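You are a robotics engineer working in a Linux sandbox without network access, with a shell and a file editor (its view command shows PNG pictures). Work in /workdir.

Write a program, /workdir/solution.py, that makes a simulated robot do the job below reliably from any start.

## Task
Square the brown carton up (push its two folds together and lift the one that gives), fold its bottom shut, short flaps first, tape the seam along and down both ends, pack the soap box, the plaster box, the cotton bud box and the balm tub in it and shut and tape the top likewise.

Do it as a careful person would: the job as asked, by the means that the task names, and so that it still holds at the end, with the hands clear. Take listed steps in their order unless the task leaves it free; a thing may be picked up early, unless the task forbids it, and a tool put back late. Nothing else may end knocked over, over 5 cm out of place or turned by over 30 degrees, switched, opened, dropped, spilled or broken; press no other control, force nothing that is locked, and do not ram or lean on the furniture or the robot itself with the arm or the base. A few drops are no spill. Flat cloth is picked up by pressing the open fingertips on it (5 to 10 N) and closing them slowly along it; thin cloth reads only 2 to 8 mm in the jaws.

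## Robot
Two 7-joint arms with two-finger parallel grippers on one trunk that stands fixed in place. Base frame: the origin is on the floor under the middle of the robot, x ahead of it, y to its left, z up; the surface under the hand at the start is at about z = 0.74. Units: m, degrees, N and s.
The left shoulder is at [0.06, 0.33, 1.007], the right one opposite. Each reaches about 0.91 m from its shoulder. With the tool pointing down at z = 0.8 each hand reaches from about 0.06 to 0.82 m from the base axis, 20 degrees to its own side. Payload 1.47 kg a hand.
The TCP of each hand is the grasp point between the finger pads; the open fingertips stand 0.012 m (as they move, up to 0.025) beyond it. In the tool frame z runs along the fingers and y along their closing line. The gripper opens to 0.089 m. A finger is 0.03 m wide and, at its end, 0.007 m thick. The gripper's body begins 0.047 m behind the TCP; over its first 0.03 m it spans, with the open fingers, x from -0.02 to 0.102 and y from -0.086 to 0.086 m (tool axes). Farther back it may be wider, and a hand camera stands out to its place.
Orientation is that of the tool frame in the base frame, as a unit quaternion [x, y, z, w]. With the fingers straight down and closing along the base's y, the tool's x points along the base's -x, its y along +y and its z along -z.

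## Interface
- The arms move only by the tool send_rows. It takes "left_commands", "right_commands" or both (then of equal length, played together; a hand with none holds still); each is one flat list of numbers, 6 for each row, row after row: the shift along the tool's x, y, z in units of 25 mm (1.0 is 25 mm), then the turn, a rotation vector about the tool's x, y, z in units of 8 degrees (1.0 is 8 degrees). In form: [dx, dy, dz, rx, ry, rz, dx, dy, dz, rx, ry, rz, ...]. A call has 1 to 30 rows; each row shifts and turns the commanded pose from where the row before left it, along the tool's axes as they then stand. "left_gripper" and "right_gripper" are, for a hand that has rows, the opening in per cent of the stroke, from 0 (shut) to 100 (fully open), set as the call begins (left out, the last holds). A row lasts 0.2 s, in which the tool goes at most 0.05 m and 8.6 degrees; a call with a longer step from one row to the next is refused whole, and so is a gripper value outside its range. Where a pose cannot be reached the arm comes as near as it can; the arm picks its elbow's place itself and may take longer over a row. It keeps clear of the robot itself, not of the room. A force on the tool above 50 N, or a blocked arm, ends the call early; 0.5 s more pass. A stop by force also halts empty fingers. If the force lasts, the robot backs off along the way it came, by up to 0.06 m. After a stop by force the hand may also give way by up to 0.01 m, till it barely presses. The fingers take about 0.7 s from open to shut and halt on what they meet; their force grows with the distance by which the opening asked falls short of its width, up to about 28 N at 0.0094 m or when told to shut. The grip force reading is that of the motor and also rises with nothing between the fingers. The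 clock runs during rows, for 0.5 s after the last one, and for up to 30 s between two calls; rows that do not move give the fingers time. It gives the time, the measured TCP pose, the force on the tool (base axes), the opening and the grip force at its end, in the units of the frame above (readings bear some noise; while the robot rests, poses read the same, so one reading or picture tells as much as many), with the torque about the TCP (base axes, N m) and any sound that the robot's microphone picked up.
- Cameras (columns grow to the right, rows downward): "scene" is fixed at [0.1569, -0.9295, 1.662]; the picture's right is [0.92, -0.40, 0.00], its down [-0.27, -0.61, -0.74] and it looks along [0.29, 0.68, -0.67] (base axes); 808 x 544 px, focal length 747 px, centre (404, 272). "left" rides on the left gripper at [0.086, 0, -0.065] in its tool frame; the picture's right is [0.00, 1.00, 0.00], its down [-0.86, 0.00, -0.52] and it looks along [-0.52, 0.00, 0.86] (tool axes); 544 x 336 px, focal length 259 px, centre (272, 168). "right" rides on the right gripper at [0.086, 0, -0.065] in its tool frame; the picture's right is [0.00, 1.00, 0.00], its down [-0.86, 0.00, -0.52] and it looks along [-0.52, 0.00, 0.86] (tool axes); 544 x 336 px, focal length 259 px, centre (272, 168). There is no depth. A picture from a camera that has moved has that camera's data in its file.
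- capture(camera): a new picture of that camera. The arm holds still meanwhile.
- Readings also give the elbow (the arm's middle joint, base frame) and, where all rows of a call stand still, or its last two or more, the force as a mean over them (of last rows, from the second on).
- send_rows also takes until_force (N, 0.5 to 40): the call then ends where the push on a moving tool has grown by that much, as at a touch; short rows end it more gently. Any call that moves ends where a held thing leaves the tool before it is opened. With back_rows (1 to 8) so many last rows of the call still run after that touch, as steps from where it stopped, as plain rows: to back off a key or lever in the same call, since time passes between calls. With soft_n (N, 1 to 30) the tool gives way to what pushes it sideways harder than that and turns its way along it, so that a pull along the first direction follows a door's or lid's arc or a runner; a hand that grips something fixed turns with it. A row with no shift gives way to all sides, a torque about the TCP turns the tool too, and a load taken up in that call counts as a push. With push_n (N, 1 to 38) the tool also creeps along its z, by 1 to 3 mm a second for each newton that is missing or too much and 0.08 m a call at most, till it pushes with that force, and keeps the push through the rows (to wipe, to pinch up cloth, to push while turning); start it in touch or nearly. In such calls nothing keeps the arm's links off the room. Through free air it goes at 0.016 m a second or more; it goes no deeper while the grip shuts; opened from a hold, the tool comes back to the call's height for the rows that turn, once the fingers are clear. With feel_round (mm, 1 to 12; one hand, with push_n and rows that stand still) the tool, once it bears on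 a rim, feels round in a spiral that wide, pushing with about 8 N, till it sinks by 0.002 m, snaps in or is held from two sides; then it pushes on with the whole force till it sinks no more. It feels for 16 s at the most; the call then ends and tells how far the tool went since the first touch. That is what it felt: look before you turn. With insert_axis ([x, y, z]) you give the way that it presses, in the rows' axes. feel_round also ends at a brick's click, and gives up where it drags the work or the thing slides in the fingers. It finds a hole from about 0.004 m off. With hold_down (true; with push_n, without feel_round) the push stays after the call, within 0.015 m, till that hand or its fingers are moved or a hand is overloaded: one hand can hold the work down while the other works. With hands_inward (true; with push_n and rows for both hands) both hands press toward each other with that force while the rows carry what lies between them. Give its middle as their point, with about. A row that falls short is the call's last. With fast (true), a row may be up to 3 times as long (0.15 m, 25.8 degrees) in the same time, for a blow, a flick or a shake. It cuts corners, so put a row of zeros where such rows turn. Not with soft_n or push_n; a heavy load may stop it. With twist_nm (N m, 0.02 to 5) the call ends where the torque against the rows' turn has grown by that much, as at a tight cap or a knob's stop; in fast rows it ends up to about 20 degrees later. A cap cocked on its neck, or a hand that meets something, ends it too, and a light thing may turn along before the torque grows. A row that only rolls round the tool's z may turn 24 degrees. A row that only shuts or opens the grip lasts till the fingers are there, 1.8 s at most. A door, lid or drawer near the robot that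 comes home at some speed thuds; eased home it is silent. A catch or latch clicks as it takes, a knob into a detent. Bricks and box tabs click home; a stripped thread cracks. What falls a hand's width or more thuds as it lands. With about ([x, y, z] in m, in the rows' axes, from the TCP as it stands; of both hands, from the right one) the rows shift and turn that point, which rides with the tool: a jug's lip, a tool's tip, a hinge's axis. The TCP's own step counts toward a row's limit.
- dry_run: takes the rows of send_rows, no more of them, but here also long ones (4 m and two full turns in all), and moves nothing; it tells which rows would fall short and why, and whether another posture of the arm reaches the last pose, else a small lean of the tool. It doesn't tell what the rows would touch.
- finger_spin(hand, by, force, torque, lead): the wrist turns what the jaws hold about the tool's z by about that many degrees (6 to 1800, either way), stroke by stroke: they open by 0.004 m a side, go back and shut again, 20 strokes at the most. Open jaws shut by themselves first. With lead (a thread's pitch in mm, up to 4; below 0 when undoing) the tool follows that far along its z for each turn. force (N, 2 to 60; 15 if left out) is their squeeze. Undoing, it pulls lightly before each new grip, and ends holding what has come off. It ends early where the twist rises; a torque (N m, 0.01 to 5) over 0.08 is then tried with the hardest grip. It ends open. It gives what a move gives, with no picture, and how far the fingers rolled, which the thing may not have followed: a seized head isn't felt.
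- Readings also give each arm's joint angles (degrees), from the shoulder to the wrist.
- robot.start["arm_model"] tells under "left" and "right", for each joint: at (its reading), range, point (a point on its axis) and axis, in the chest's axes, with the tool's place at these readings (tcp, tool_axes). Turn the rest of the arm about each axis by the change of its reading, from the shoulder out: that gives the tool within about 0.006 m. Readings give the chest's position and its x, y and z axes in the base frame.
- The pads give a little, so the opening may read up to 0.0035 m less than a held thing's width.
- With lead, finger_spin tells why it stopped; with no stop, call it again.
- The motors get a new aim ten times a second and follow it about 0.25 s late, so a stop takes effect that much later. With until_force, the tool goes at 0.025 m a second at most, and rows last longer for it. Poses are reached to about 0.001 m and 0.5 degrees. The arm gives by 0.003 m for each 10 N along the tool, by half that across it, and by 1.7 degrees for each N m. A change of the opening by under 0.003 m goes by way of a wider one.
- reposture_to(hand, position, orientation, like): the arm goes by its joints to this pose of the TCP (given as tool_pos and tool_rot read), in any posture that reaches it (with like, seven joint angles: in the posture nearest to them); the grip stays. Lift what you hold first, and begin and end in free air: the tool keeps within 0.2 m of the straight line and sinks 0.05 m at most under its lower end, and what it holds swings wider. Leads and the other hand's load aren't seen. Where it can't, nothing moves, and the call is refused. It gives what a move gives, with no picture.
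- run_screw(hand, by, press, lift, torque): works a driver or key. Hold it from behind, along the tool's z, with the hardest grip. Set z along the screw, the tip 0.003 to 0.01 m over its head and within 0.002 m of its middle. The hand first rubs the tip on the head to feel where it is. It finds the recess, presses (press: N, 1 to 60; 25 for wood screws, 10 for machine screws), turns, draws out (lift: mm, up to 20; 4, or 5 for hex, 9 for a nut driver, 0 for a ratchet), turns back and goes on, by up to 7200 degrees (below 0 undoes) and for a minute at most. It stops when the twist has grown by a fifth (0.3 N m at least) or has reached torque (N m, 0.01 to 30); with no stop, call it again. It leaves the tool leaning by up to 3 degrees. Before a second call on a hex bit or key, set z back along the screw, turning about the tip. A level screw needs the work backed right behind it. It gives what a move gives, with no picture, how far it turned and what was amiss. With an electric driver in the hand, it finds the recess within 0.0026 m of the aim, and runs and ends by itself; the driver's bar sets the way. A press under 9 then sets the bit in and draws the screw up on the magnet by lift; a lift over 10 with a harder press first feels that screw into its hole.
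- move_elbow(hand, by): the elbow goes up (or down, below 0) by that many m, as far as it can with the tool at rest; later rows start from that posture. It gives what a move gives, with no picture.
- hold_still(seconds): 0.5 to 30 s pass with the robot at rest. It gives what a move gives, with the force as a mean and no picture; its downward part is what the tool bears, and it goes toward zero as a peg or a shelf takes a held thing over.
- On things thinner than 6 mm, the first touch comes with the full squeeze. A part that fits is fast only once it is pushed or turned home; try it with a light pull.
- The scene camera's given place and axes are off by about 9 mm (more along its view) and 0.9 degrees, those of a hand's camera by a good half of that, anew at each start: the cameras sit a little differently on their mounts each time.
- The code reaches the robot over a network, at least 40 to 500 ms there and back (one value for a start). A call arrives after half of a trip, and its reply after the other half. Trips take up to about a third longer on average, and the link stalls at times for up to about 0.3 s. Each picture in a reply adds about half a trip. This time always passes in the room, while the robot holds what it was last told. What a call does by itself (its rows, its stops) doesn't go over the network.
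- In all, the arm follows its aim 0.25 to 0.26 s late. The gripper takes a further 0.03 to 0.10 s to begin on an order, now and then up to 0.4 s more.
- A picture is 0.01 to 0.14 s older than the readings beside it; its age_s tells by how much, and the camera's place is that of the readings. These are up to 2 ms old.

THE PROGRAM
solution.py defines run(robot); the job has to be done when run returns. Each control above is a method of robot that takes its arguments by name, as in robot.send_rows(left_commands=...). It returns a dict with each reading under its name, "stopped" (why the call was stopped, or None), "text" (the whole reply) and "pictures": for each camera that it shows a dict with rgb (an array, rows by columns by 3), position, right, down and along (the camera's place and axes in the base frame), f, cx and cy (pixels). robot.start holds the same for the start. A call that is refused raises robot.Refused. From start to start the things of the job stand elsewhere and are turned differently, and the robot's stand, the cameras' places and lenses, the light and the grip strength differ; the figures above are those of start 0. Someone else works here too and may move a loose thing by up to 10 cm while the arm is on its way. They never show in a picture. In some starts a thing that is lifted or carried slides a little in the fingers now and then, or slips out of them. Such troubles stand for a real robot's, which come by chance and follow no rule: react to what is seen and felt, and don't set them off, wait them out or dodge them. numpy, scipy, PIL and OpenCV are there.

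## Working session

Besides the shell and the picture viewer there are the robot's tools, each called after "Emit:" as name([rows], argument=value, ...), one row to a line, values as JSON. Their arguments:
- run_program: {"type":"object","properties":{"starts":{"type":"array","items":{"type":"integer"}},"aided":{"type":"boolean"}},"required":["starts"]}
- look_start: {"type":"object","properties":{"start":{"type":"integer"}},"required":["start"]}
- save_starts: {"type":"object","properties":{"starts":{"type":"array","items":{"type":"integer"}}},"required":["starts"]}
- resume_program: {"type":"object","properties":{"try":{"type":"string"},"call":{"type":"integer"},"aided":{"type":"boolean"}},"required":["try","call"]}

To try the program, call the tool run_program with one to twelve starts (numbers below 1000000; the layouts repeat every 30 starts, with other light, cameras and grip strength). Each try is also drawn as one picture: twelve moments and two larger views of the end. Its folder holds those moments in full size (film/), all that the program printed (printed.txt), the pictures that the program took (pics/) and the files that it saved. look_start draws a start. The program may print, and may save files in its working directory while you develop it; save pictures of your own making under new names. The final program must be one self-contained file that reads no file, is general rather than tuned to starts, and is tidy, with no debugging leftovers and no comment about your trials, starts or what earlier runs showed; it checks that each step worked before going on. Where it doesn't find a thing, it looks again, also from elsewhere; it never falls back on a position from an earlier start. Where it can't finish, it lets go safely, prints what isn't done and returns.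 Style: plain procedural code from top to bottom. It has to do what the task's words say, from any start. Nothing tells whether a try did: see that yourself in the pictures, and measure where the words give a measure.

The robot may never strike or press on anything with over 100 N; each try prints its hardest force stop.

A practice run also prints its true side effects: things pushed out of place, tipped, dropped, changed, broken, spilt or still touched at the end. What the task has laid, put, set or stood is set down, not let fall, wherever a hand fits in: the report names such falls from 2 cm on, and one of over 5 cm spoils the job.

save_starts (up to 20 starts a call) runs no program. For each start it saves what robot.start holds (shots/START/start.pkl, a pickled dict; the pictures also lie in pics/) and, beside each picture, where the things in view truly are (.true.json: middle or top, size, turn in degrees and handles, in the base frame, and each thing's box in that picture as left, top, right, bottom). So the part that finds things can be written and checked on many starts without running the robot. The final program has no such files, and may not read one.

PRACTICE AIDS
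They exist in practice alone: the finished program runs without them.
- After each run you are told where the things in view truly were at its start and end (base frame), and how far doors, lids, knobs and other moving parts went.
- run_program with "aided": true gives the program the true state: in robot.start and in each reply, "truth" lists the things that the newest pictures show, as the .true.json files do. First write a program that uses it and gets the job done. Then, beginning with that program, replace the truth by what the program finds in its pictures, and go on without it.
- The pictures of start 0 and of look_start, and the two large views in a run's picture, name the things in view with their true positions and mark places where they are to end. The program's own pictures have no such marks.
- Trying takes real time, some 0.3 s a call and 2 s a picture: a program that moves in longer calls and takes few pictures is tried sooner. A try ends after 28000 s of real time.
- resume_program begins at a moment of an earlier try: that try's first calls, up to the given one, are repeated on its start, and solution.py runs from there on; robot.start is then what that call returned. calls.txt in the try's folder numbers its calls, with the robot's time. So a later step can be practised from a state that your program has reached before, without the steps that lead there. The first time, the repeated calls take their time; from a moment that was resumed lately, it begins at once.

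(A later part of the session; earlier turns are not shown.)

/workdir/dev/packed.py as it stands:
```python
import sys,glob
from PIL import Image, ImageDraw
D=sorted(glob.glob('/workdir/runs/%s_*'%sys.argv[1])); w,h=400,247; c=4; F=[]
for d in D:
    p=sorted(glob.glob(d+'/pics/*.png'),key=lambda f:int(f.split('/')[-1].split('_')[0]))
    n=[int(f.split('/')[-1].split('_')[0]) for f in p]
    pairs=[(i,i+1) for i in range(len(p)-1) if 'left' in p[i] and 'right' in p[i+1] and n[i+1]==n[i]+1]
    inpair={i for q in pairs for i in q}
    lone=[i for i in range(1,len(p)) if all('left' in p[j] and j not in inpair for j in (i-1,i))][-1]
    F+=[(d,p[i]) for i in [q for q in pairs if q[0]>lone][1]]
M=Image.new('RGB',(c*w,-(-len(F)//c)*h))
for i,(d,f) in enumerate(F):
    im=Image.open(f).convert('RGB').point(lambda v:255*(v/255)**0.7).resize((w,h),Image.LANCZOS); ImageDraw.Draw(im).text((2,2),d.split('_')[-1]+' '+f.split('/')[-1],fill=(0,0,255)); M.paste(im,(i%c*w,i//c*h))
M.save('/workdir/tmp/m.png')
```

```bash
cd /workdir; python dev/check.py 087 0 6 2 && cp tmp/m.png tmp/c1.png; python dev/check.py 087 6 12 2 && cp tmp/m.png tmp/c2.png; python dev/packed.py 087 && cp tmp/m.png tmp/c4.png; cat runs/087*/printed.txt; cmp solution.py runs/087_start264/solution.py && echo same
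```

```text
Trouble: the fingers did not get the plaster box
Trouble: the long flaps jam on the short ones
Trouble: the fingers did not get the cotton bud box
same
```

View /workdir/tmp/c1.png

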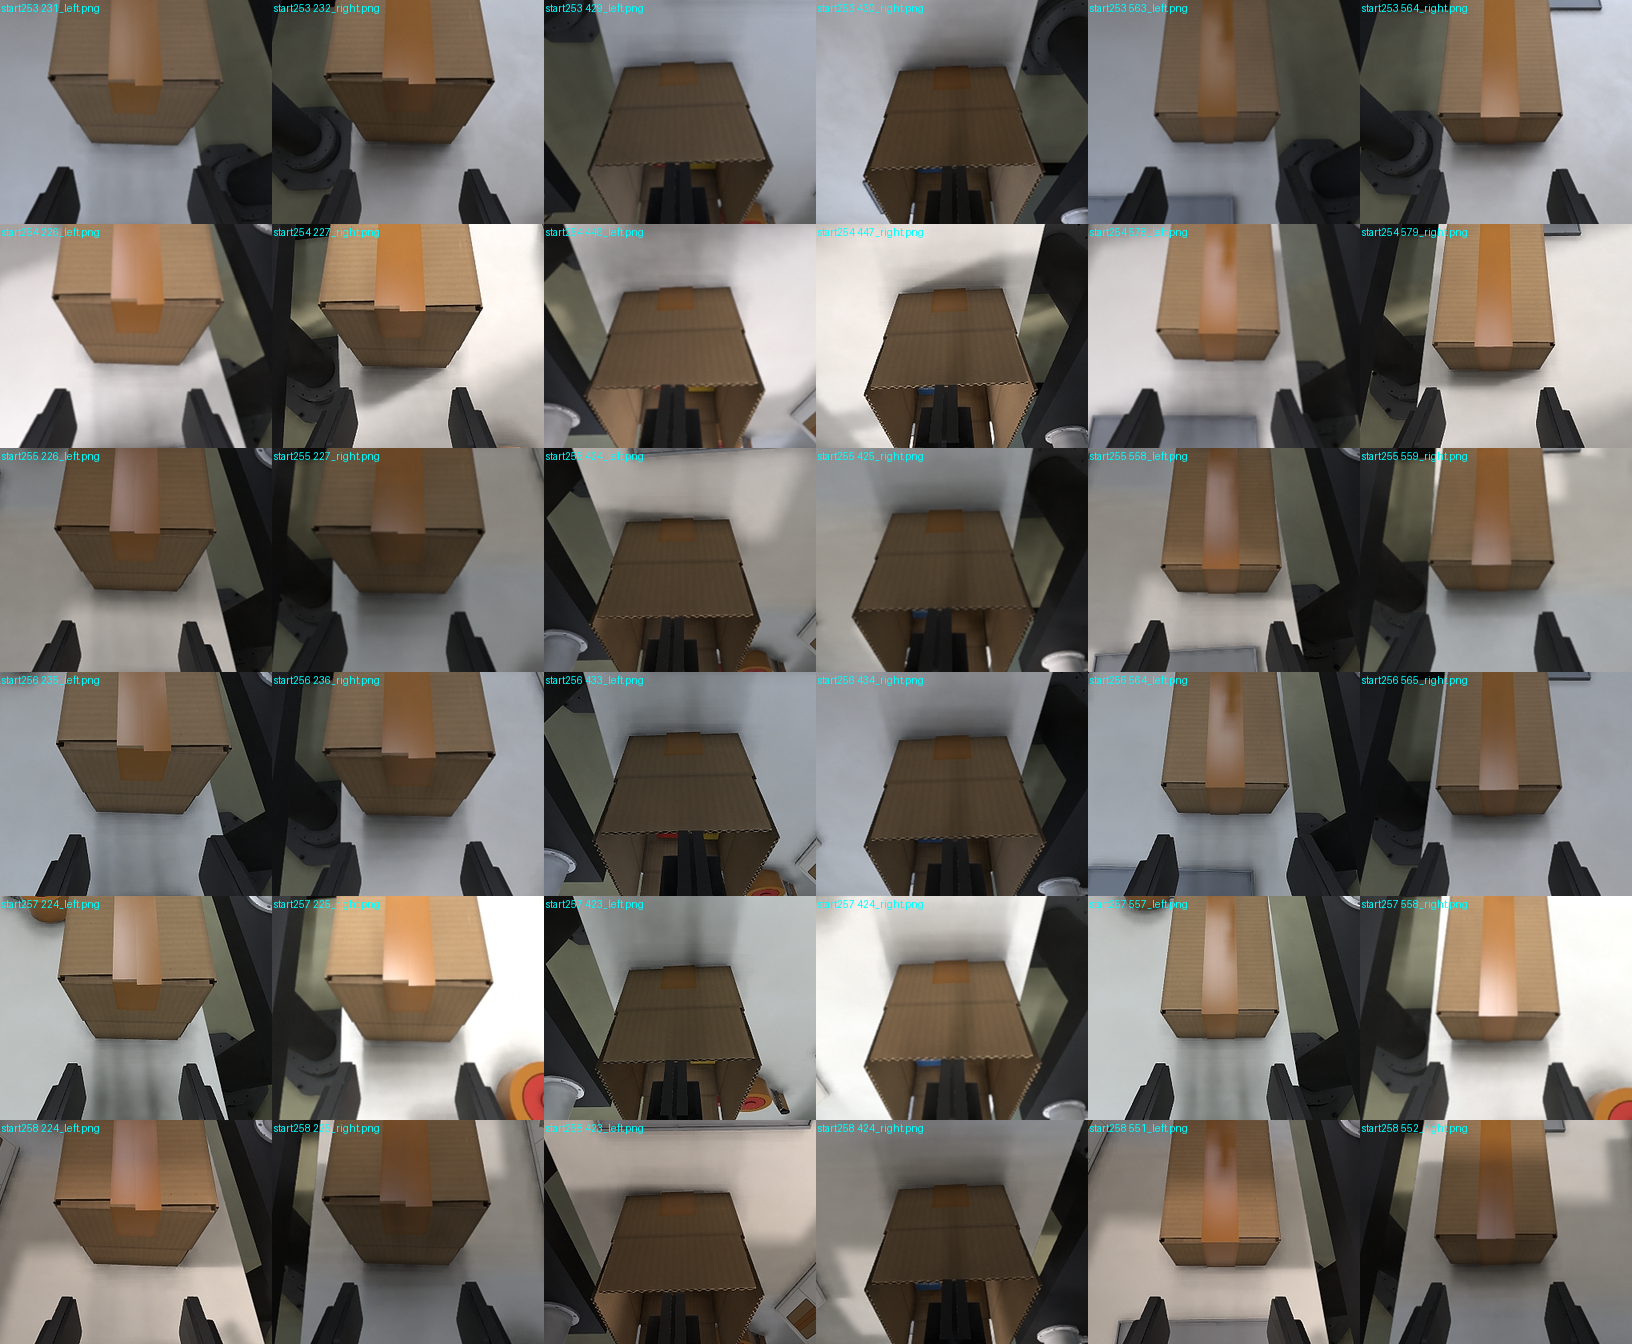

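View /workdir/tmp/c2.png

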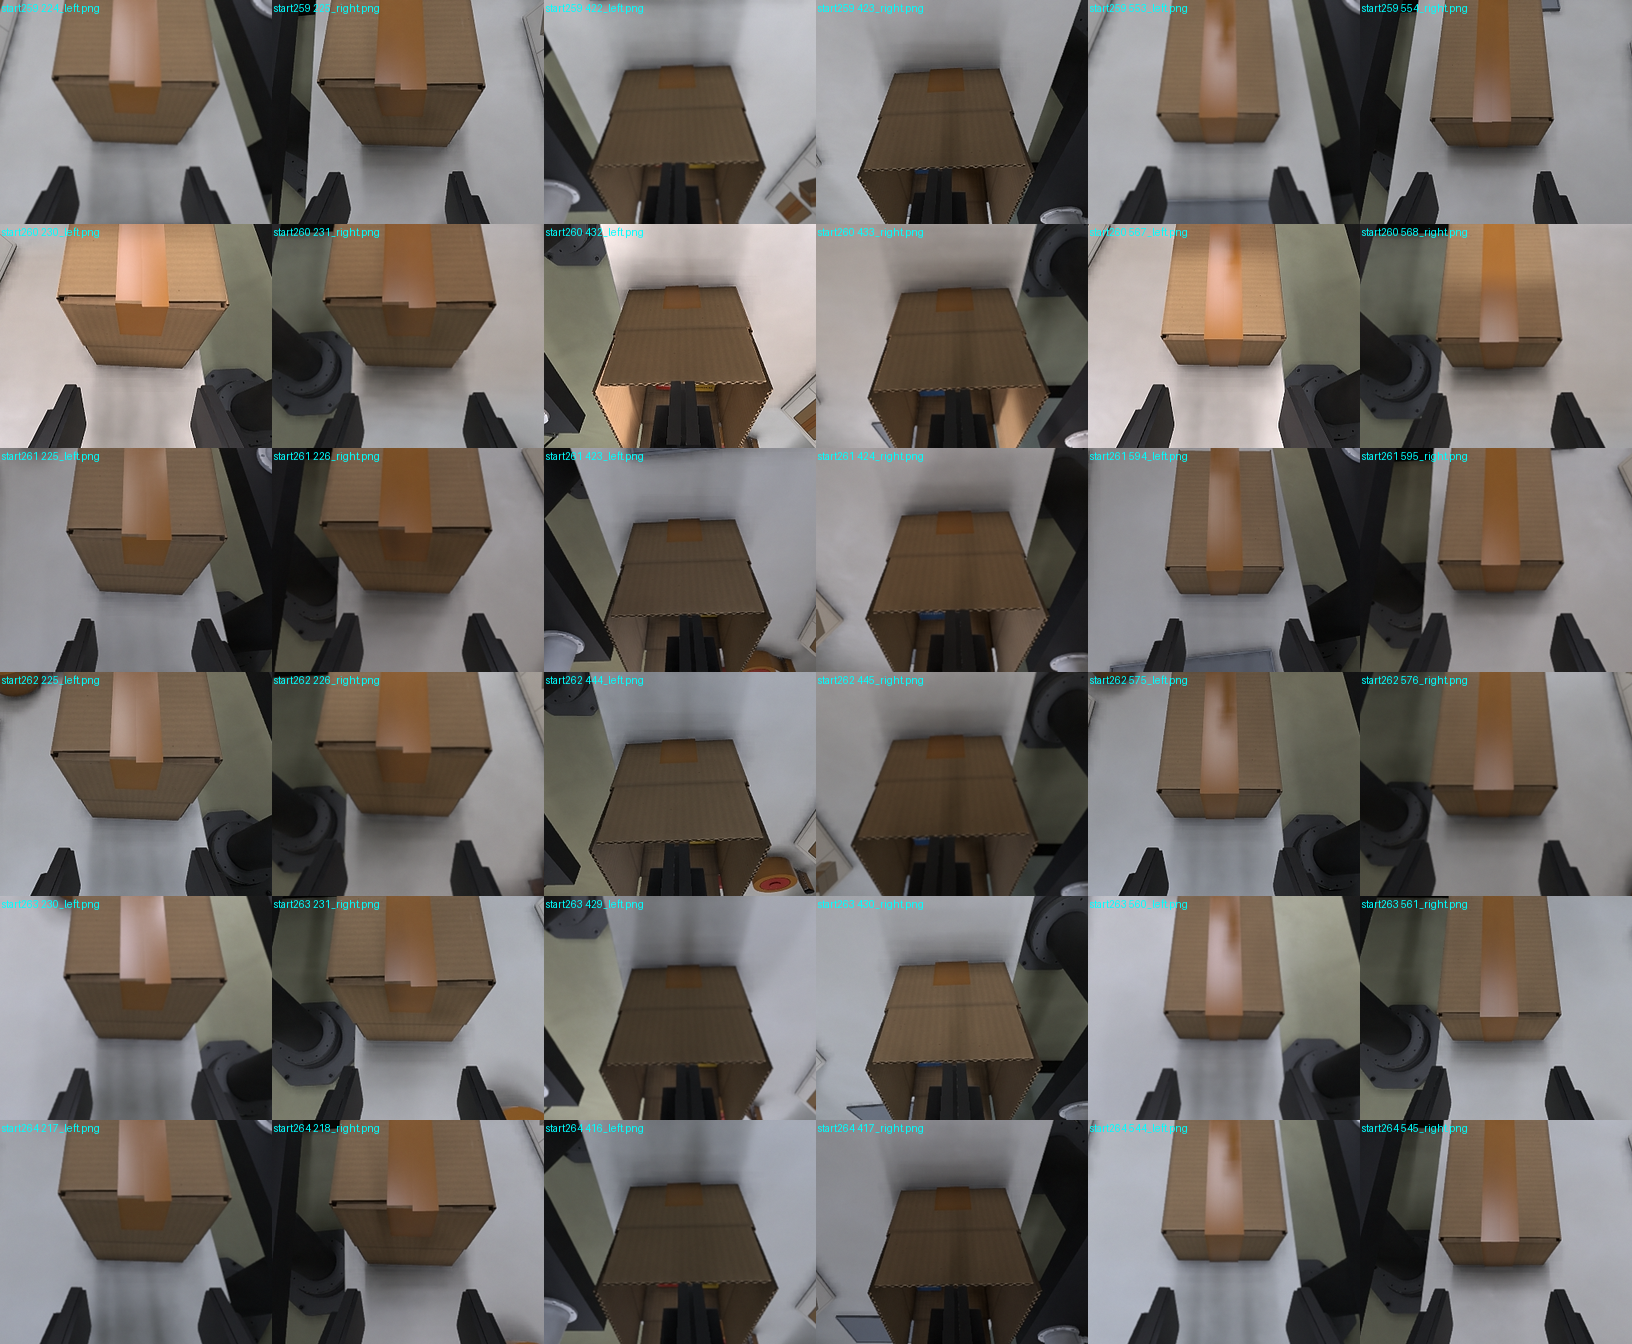

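View /workdir/tmp/c4.png

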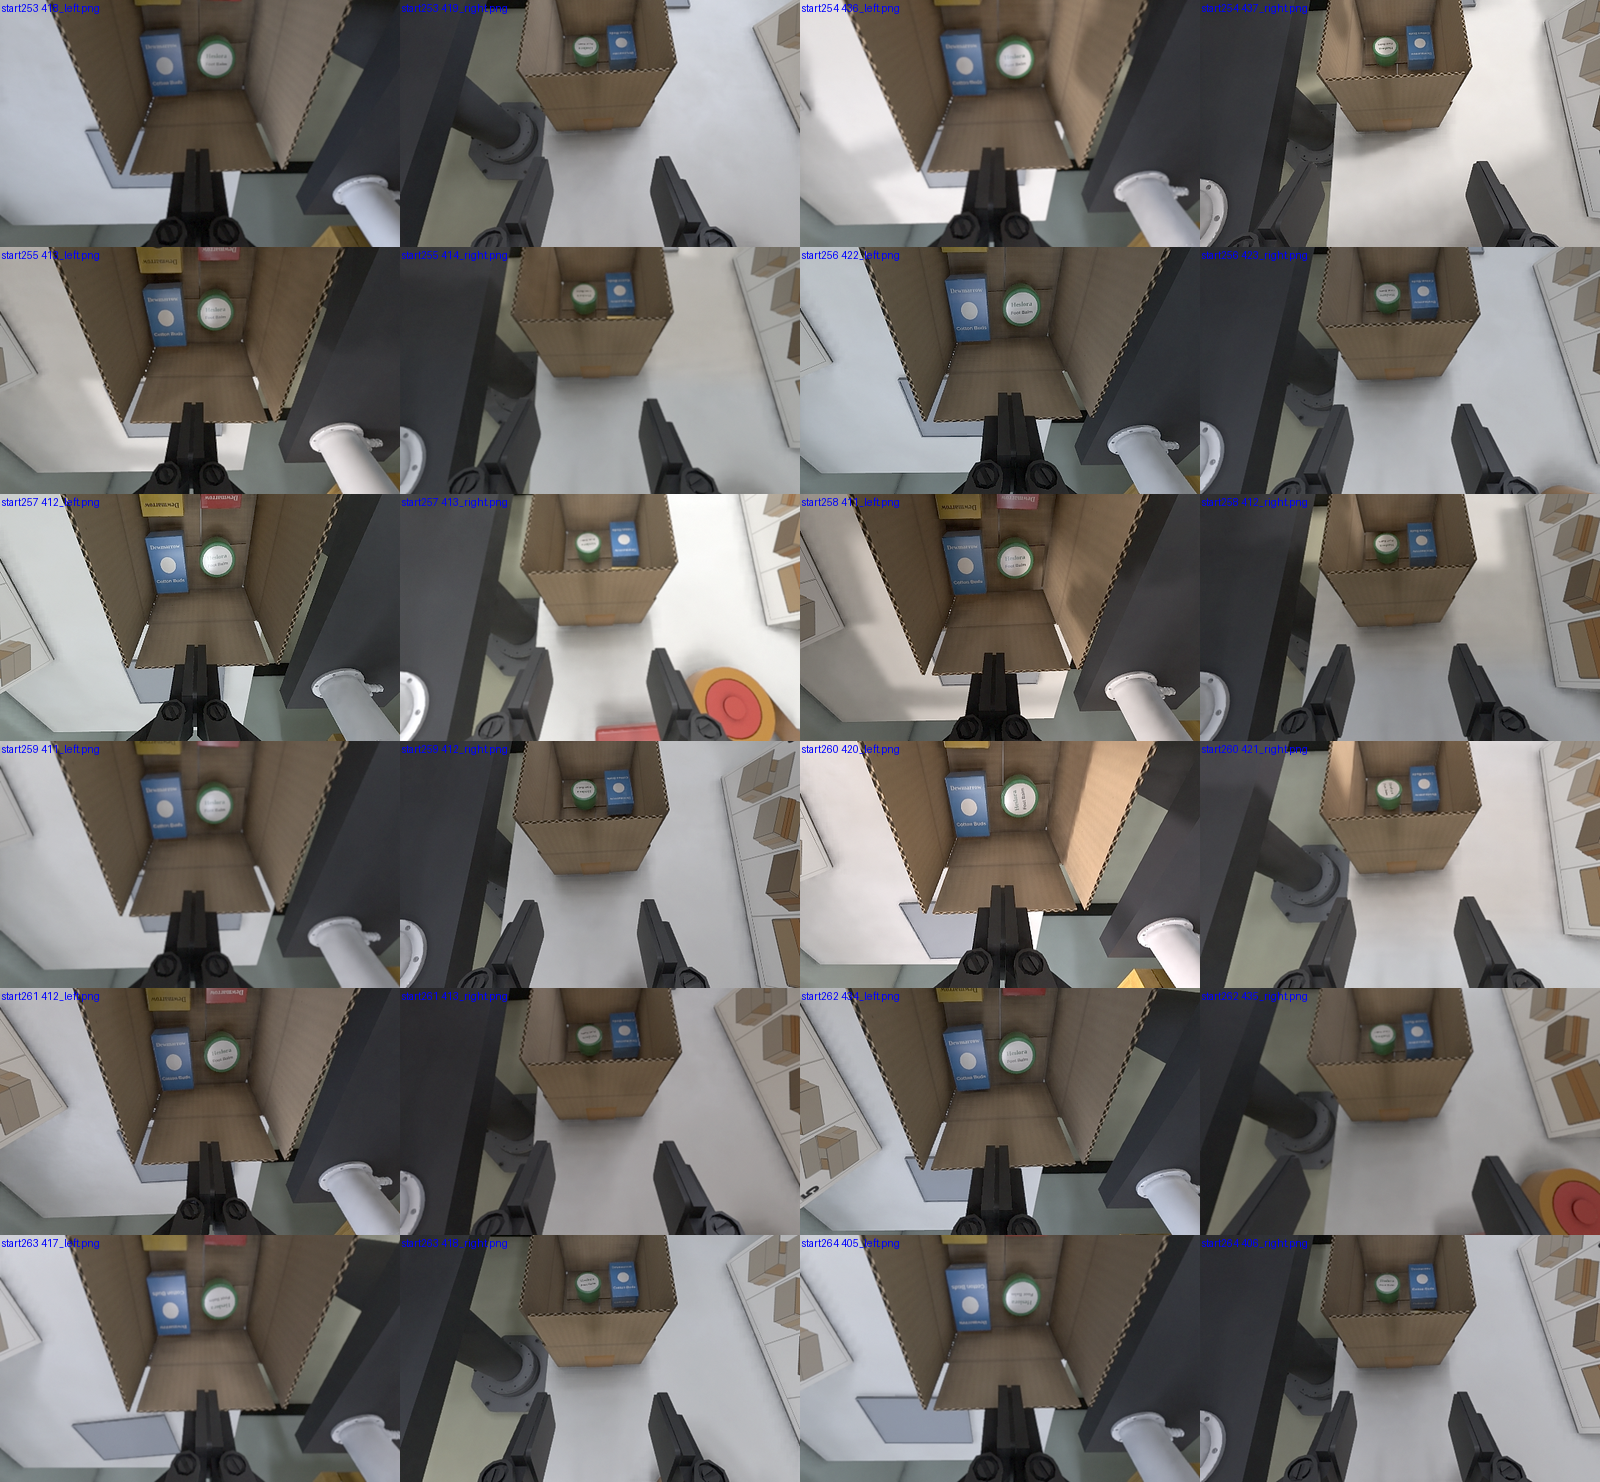

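```bash
cd /workdir; sed -e 's/F+=\[(d,p\[i\]) for i in \[q for q in pairs if q\[0\]>lone\]\[1\]\]/F+=[(d,p[[q for q in pairs if q[0]>lone][4][0]])]/' dev/packed.py > dev/packed2.py; python dev/packed2.py 087; grep -n -i -E "start [0-9]|trial|debug|truth|open\(|pickle|\.save|imwrite|S\['q'\]|earlier|run [0-9]" solution.py; grep -n "print(" solution.py; head -22 solution.py; grep -n "#" solution.py | cut -c1-170
```

```text
1701:            print("Trouble:", trouble)
1720:        print("Not done:", ", ".join(step[0] for step in steps))
"""Square a flat carton, shut and tape its bottom, pack four goods in it, shut and tape its top.

Lengths are in metres and angles in degrees. A pose is (position, 3 x 3 axes) of a TCP. A carton's
own level axes are u (along its length, to the left) and v (across it, away from the robot).
"""
import re
from contextlib import suppress
from functools import partial
from itertools import product

import cv2
import numpy as np
from scipy.spatial.transform import Rotation

X, Y, Z = np.eye(3)
HANDS = ("left", "right")
SIDES = {"left": 1, "right": -1}
TABLE = 0.74

# The gripper, in tool axes.
STROKE = 0.089
TIP = 0.0243
20:# The gripper, in tool axes.
26:# Wrist joint angles that pick an arm's posture.
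29:# The carton: half its outer length, width and shut height, and the height of its middle by stance.
34:# The tape gun, in its own axes: x from handle to nose, z up as it lies.
42:# The goods: width, length and height.
46:# A box is gripped off its middle, so that it reaches farther toward the carton's end wall than the hand can.
49:# Colours as a hue, its tolerance and the least saturation, in the plane of log(red / green) and log(blue / green).
60:# ---------------------------------------------------------------- geometry
122:# ---------------------------------------------------------------- arm model
172:# ---------------------------------------------------------------- moving
219:                    # A stop also takes the push off a hand that stands still.
232:            # Fingers that merely lift off a surface stop the call too: go on from where the hands are.
324:# ---------------------------------------------------------------- shapes
325:# A shape is a list of convex parts, each an array of its corners.
415:# ---------------------------------------------------------------- pictures
542:# ---------------------------------------------------------------- finding things
590:    # Where the tape mirrors a lamp, it differs in shade instead of in tint.
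633:        # Rolled over about the line from its handle to its hub, the gun has nearly the same outline.
657:    # The roll's face mirrors the room at this angle, so its rim is told by its shade and not by its colour.
682:# ---------------------------------------------------------------- the carton
847:    # The fingers open a little on the way, so that one of them may lift off the wall without ending the move.
912:            # One corner of each fingertip keeps its place on the flap: sliding would drag the carton about.
928:        # While the hands are still far apart, the long flaps spring back enough to get at the short ones again.
953:# ---------------------------------------------------------------- the tape gun
1021:        # The nose slides ahead by about a centimetre as the gun goes down.
1077:        # The load pries the fingers open: more of it would only turn the gun in them.
1146:    # A second strip closes any gap in the first, wherever it parts itself.
1180:# ---------------------------------------------------------------- the goods
1279:    # The hand is nearly as wide as the carton: it leans, so that its knuckles pass the flaps' edges one after the other.
1334:# ---------------------------------------------------------------- putting things right
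1342:            # A wrist at the end of its roll keeps the arm from following.
1366:    # The hand that is farther over on the other's side makes way first.
1561:        # A gap that is narrow at first has to widen on the way.
1609:    # The side plate covers the neck where it lies uppermost.
1679:# ---------------------------------------------------------------- the job
```

View /workdir/tmp/m.png

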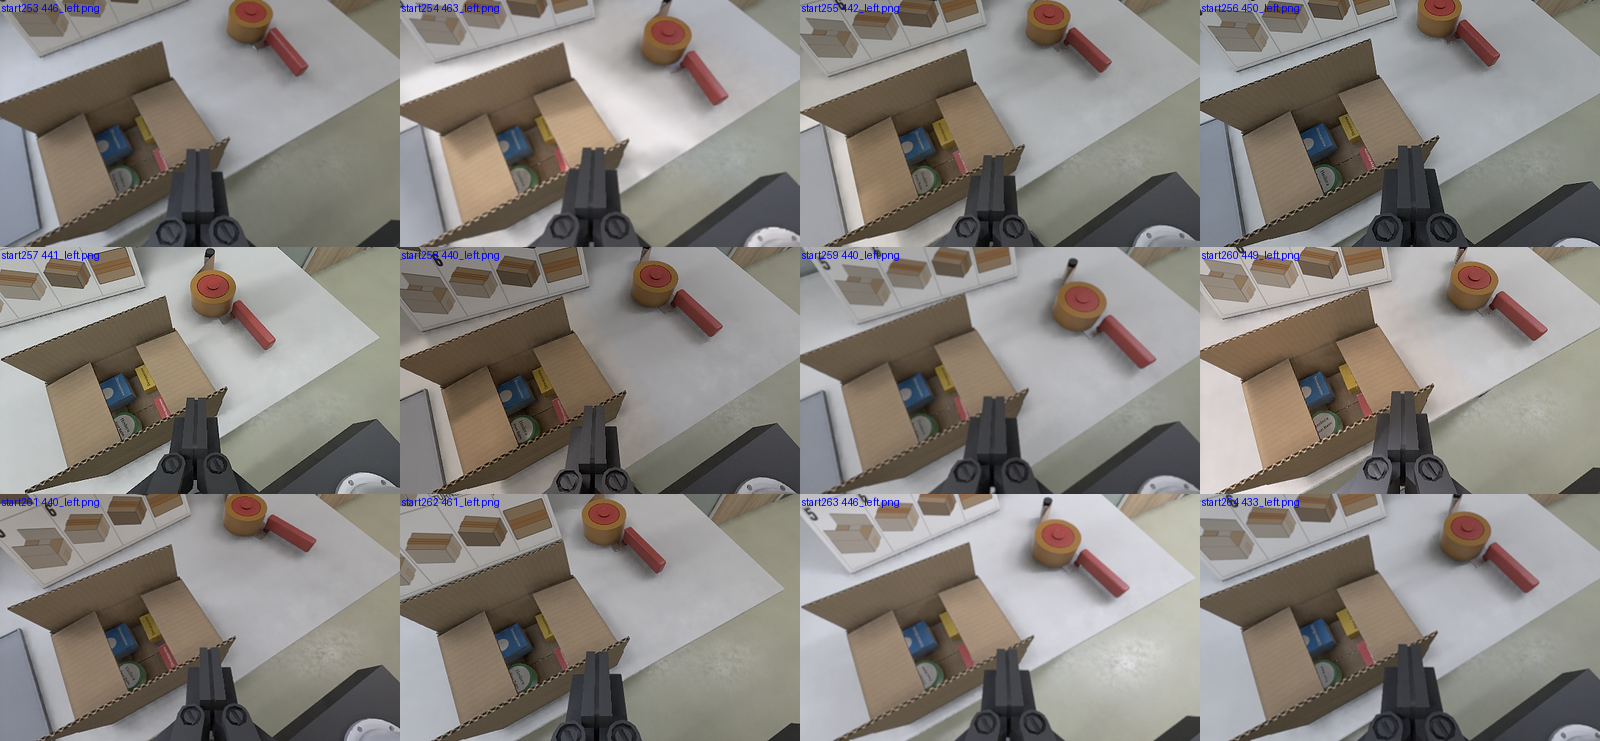

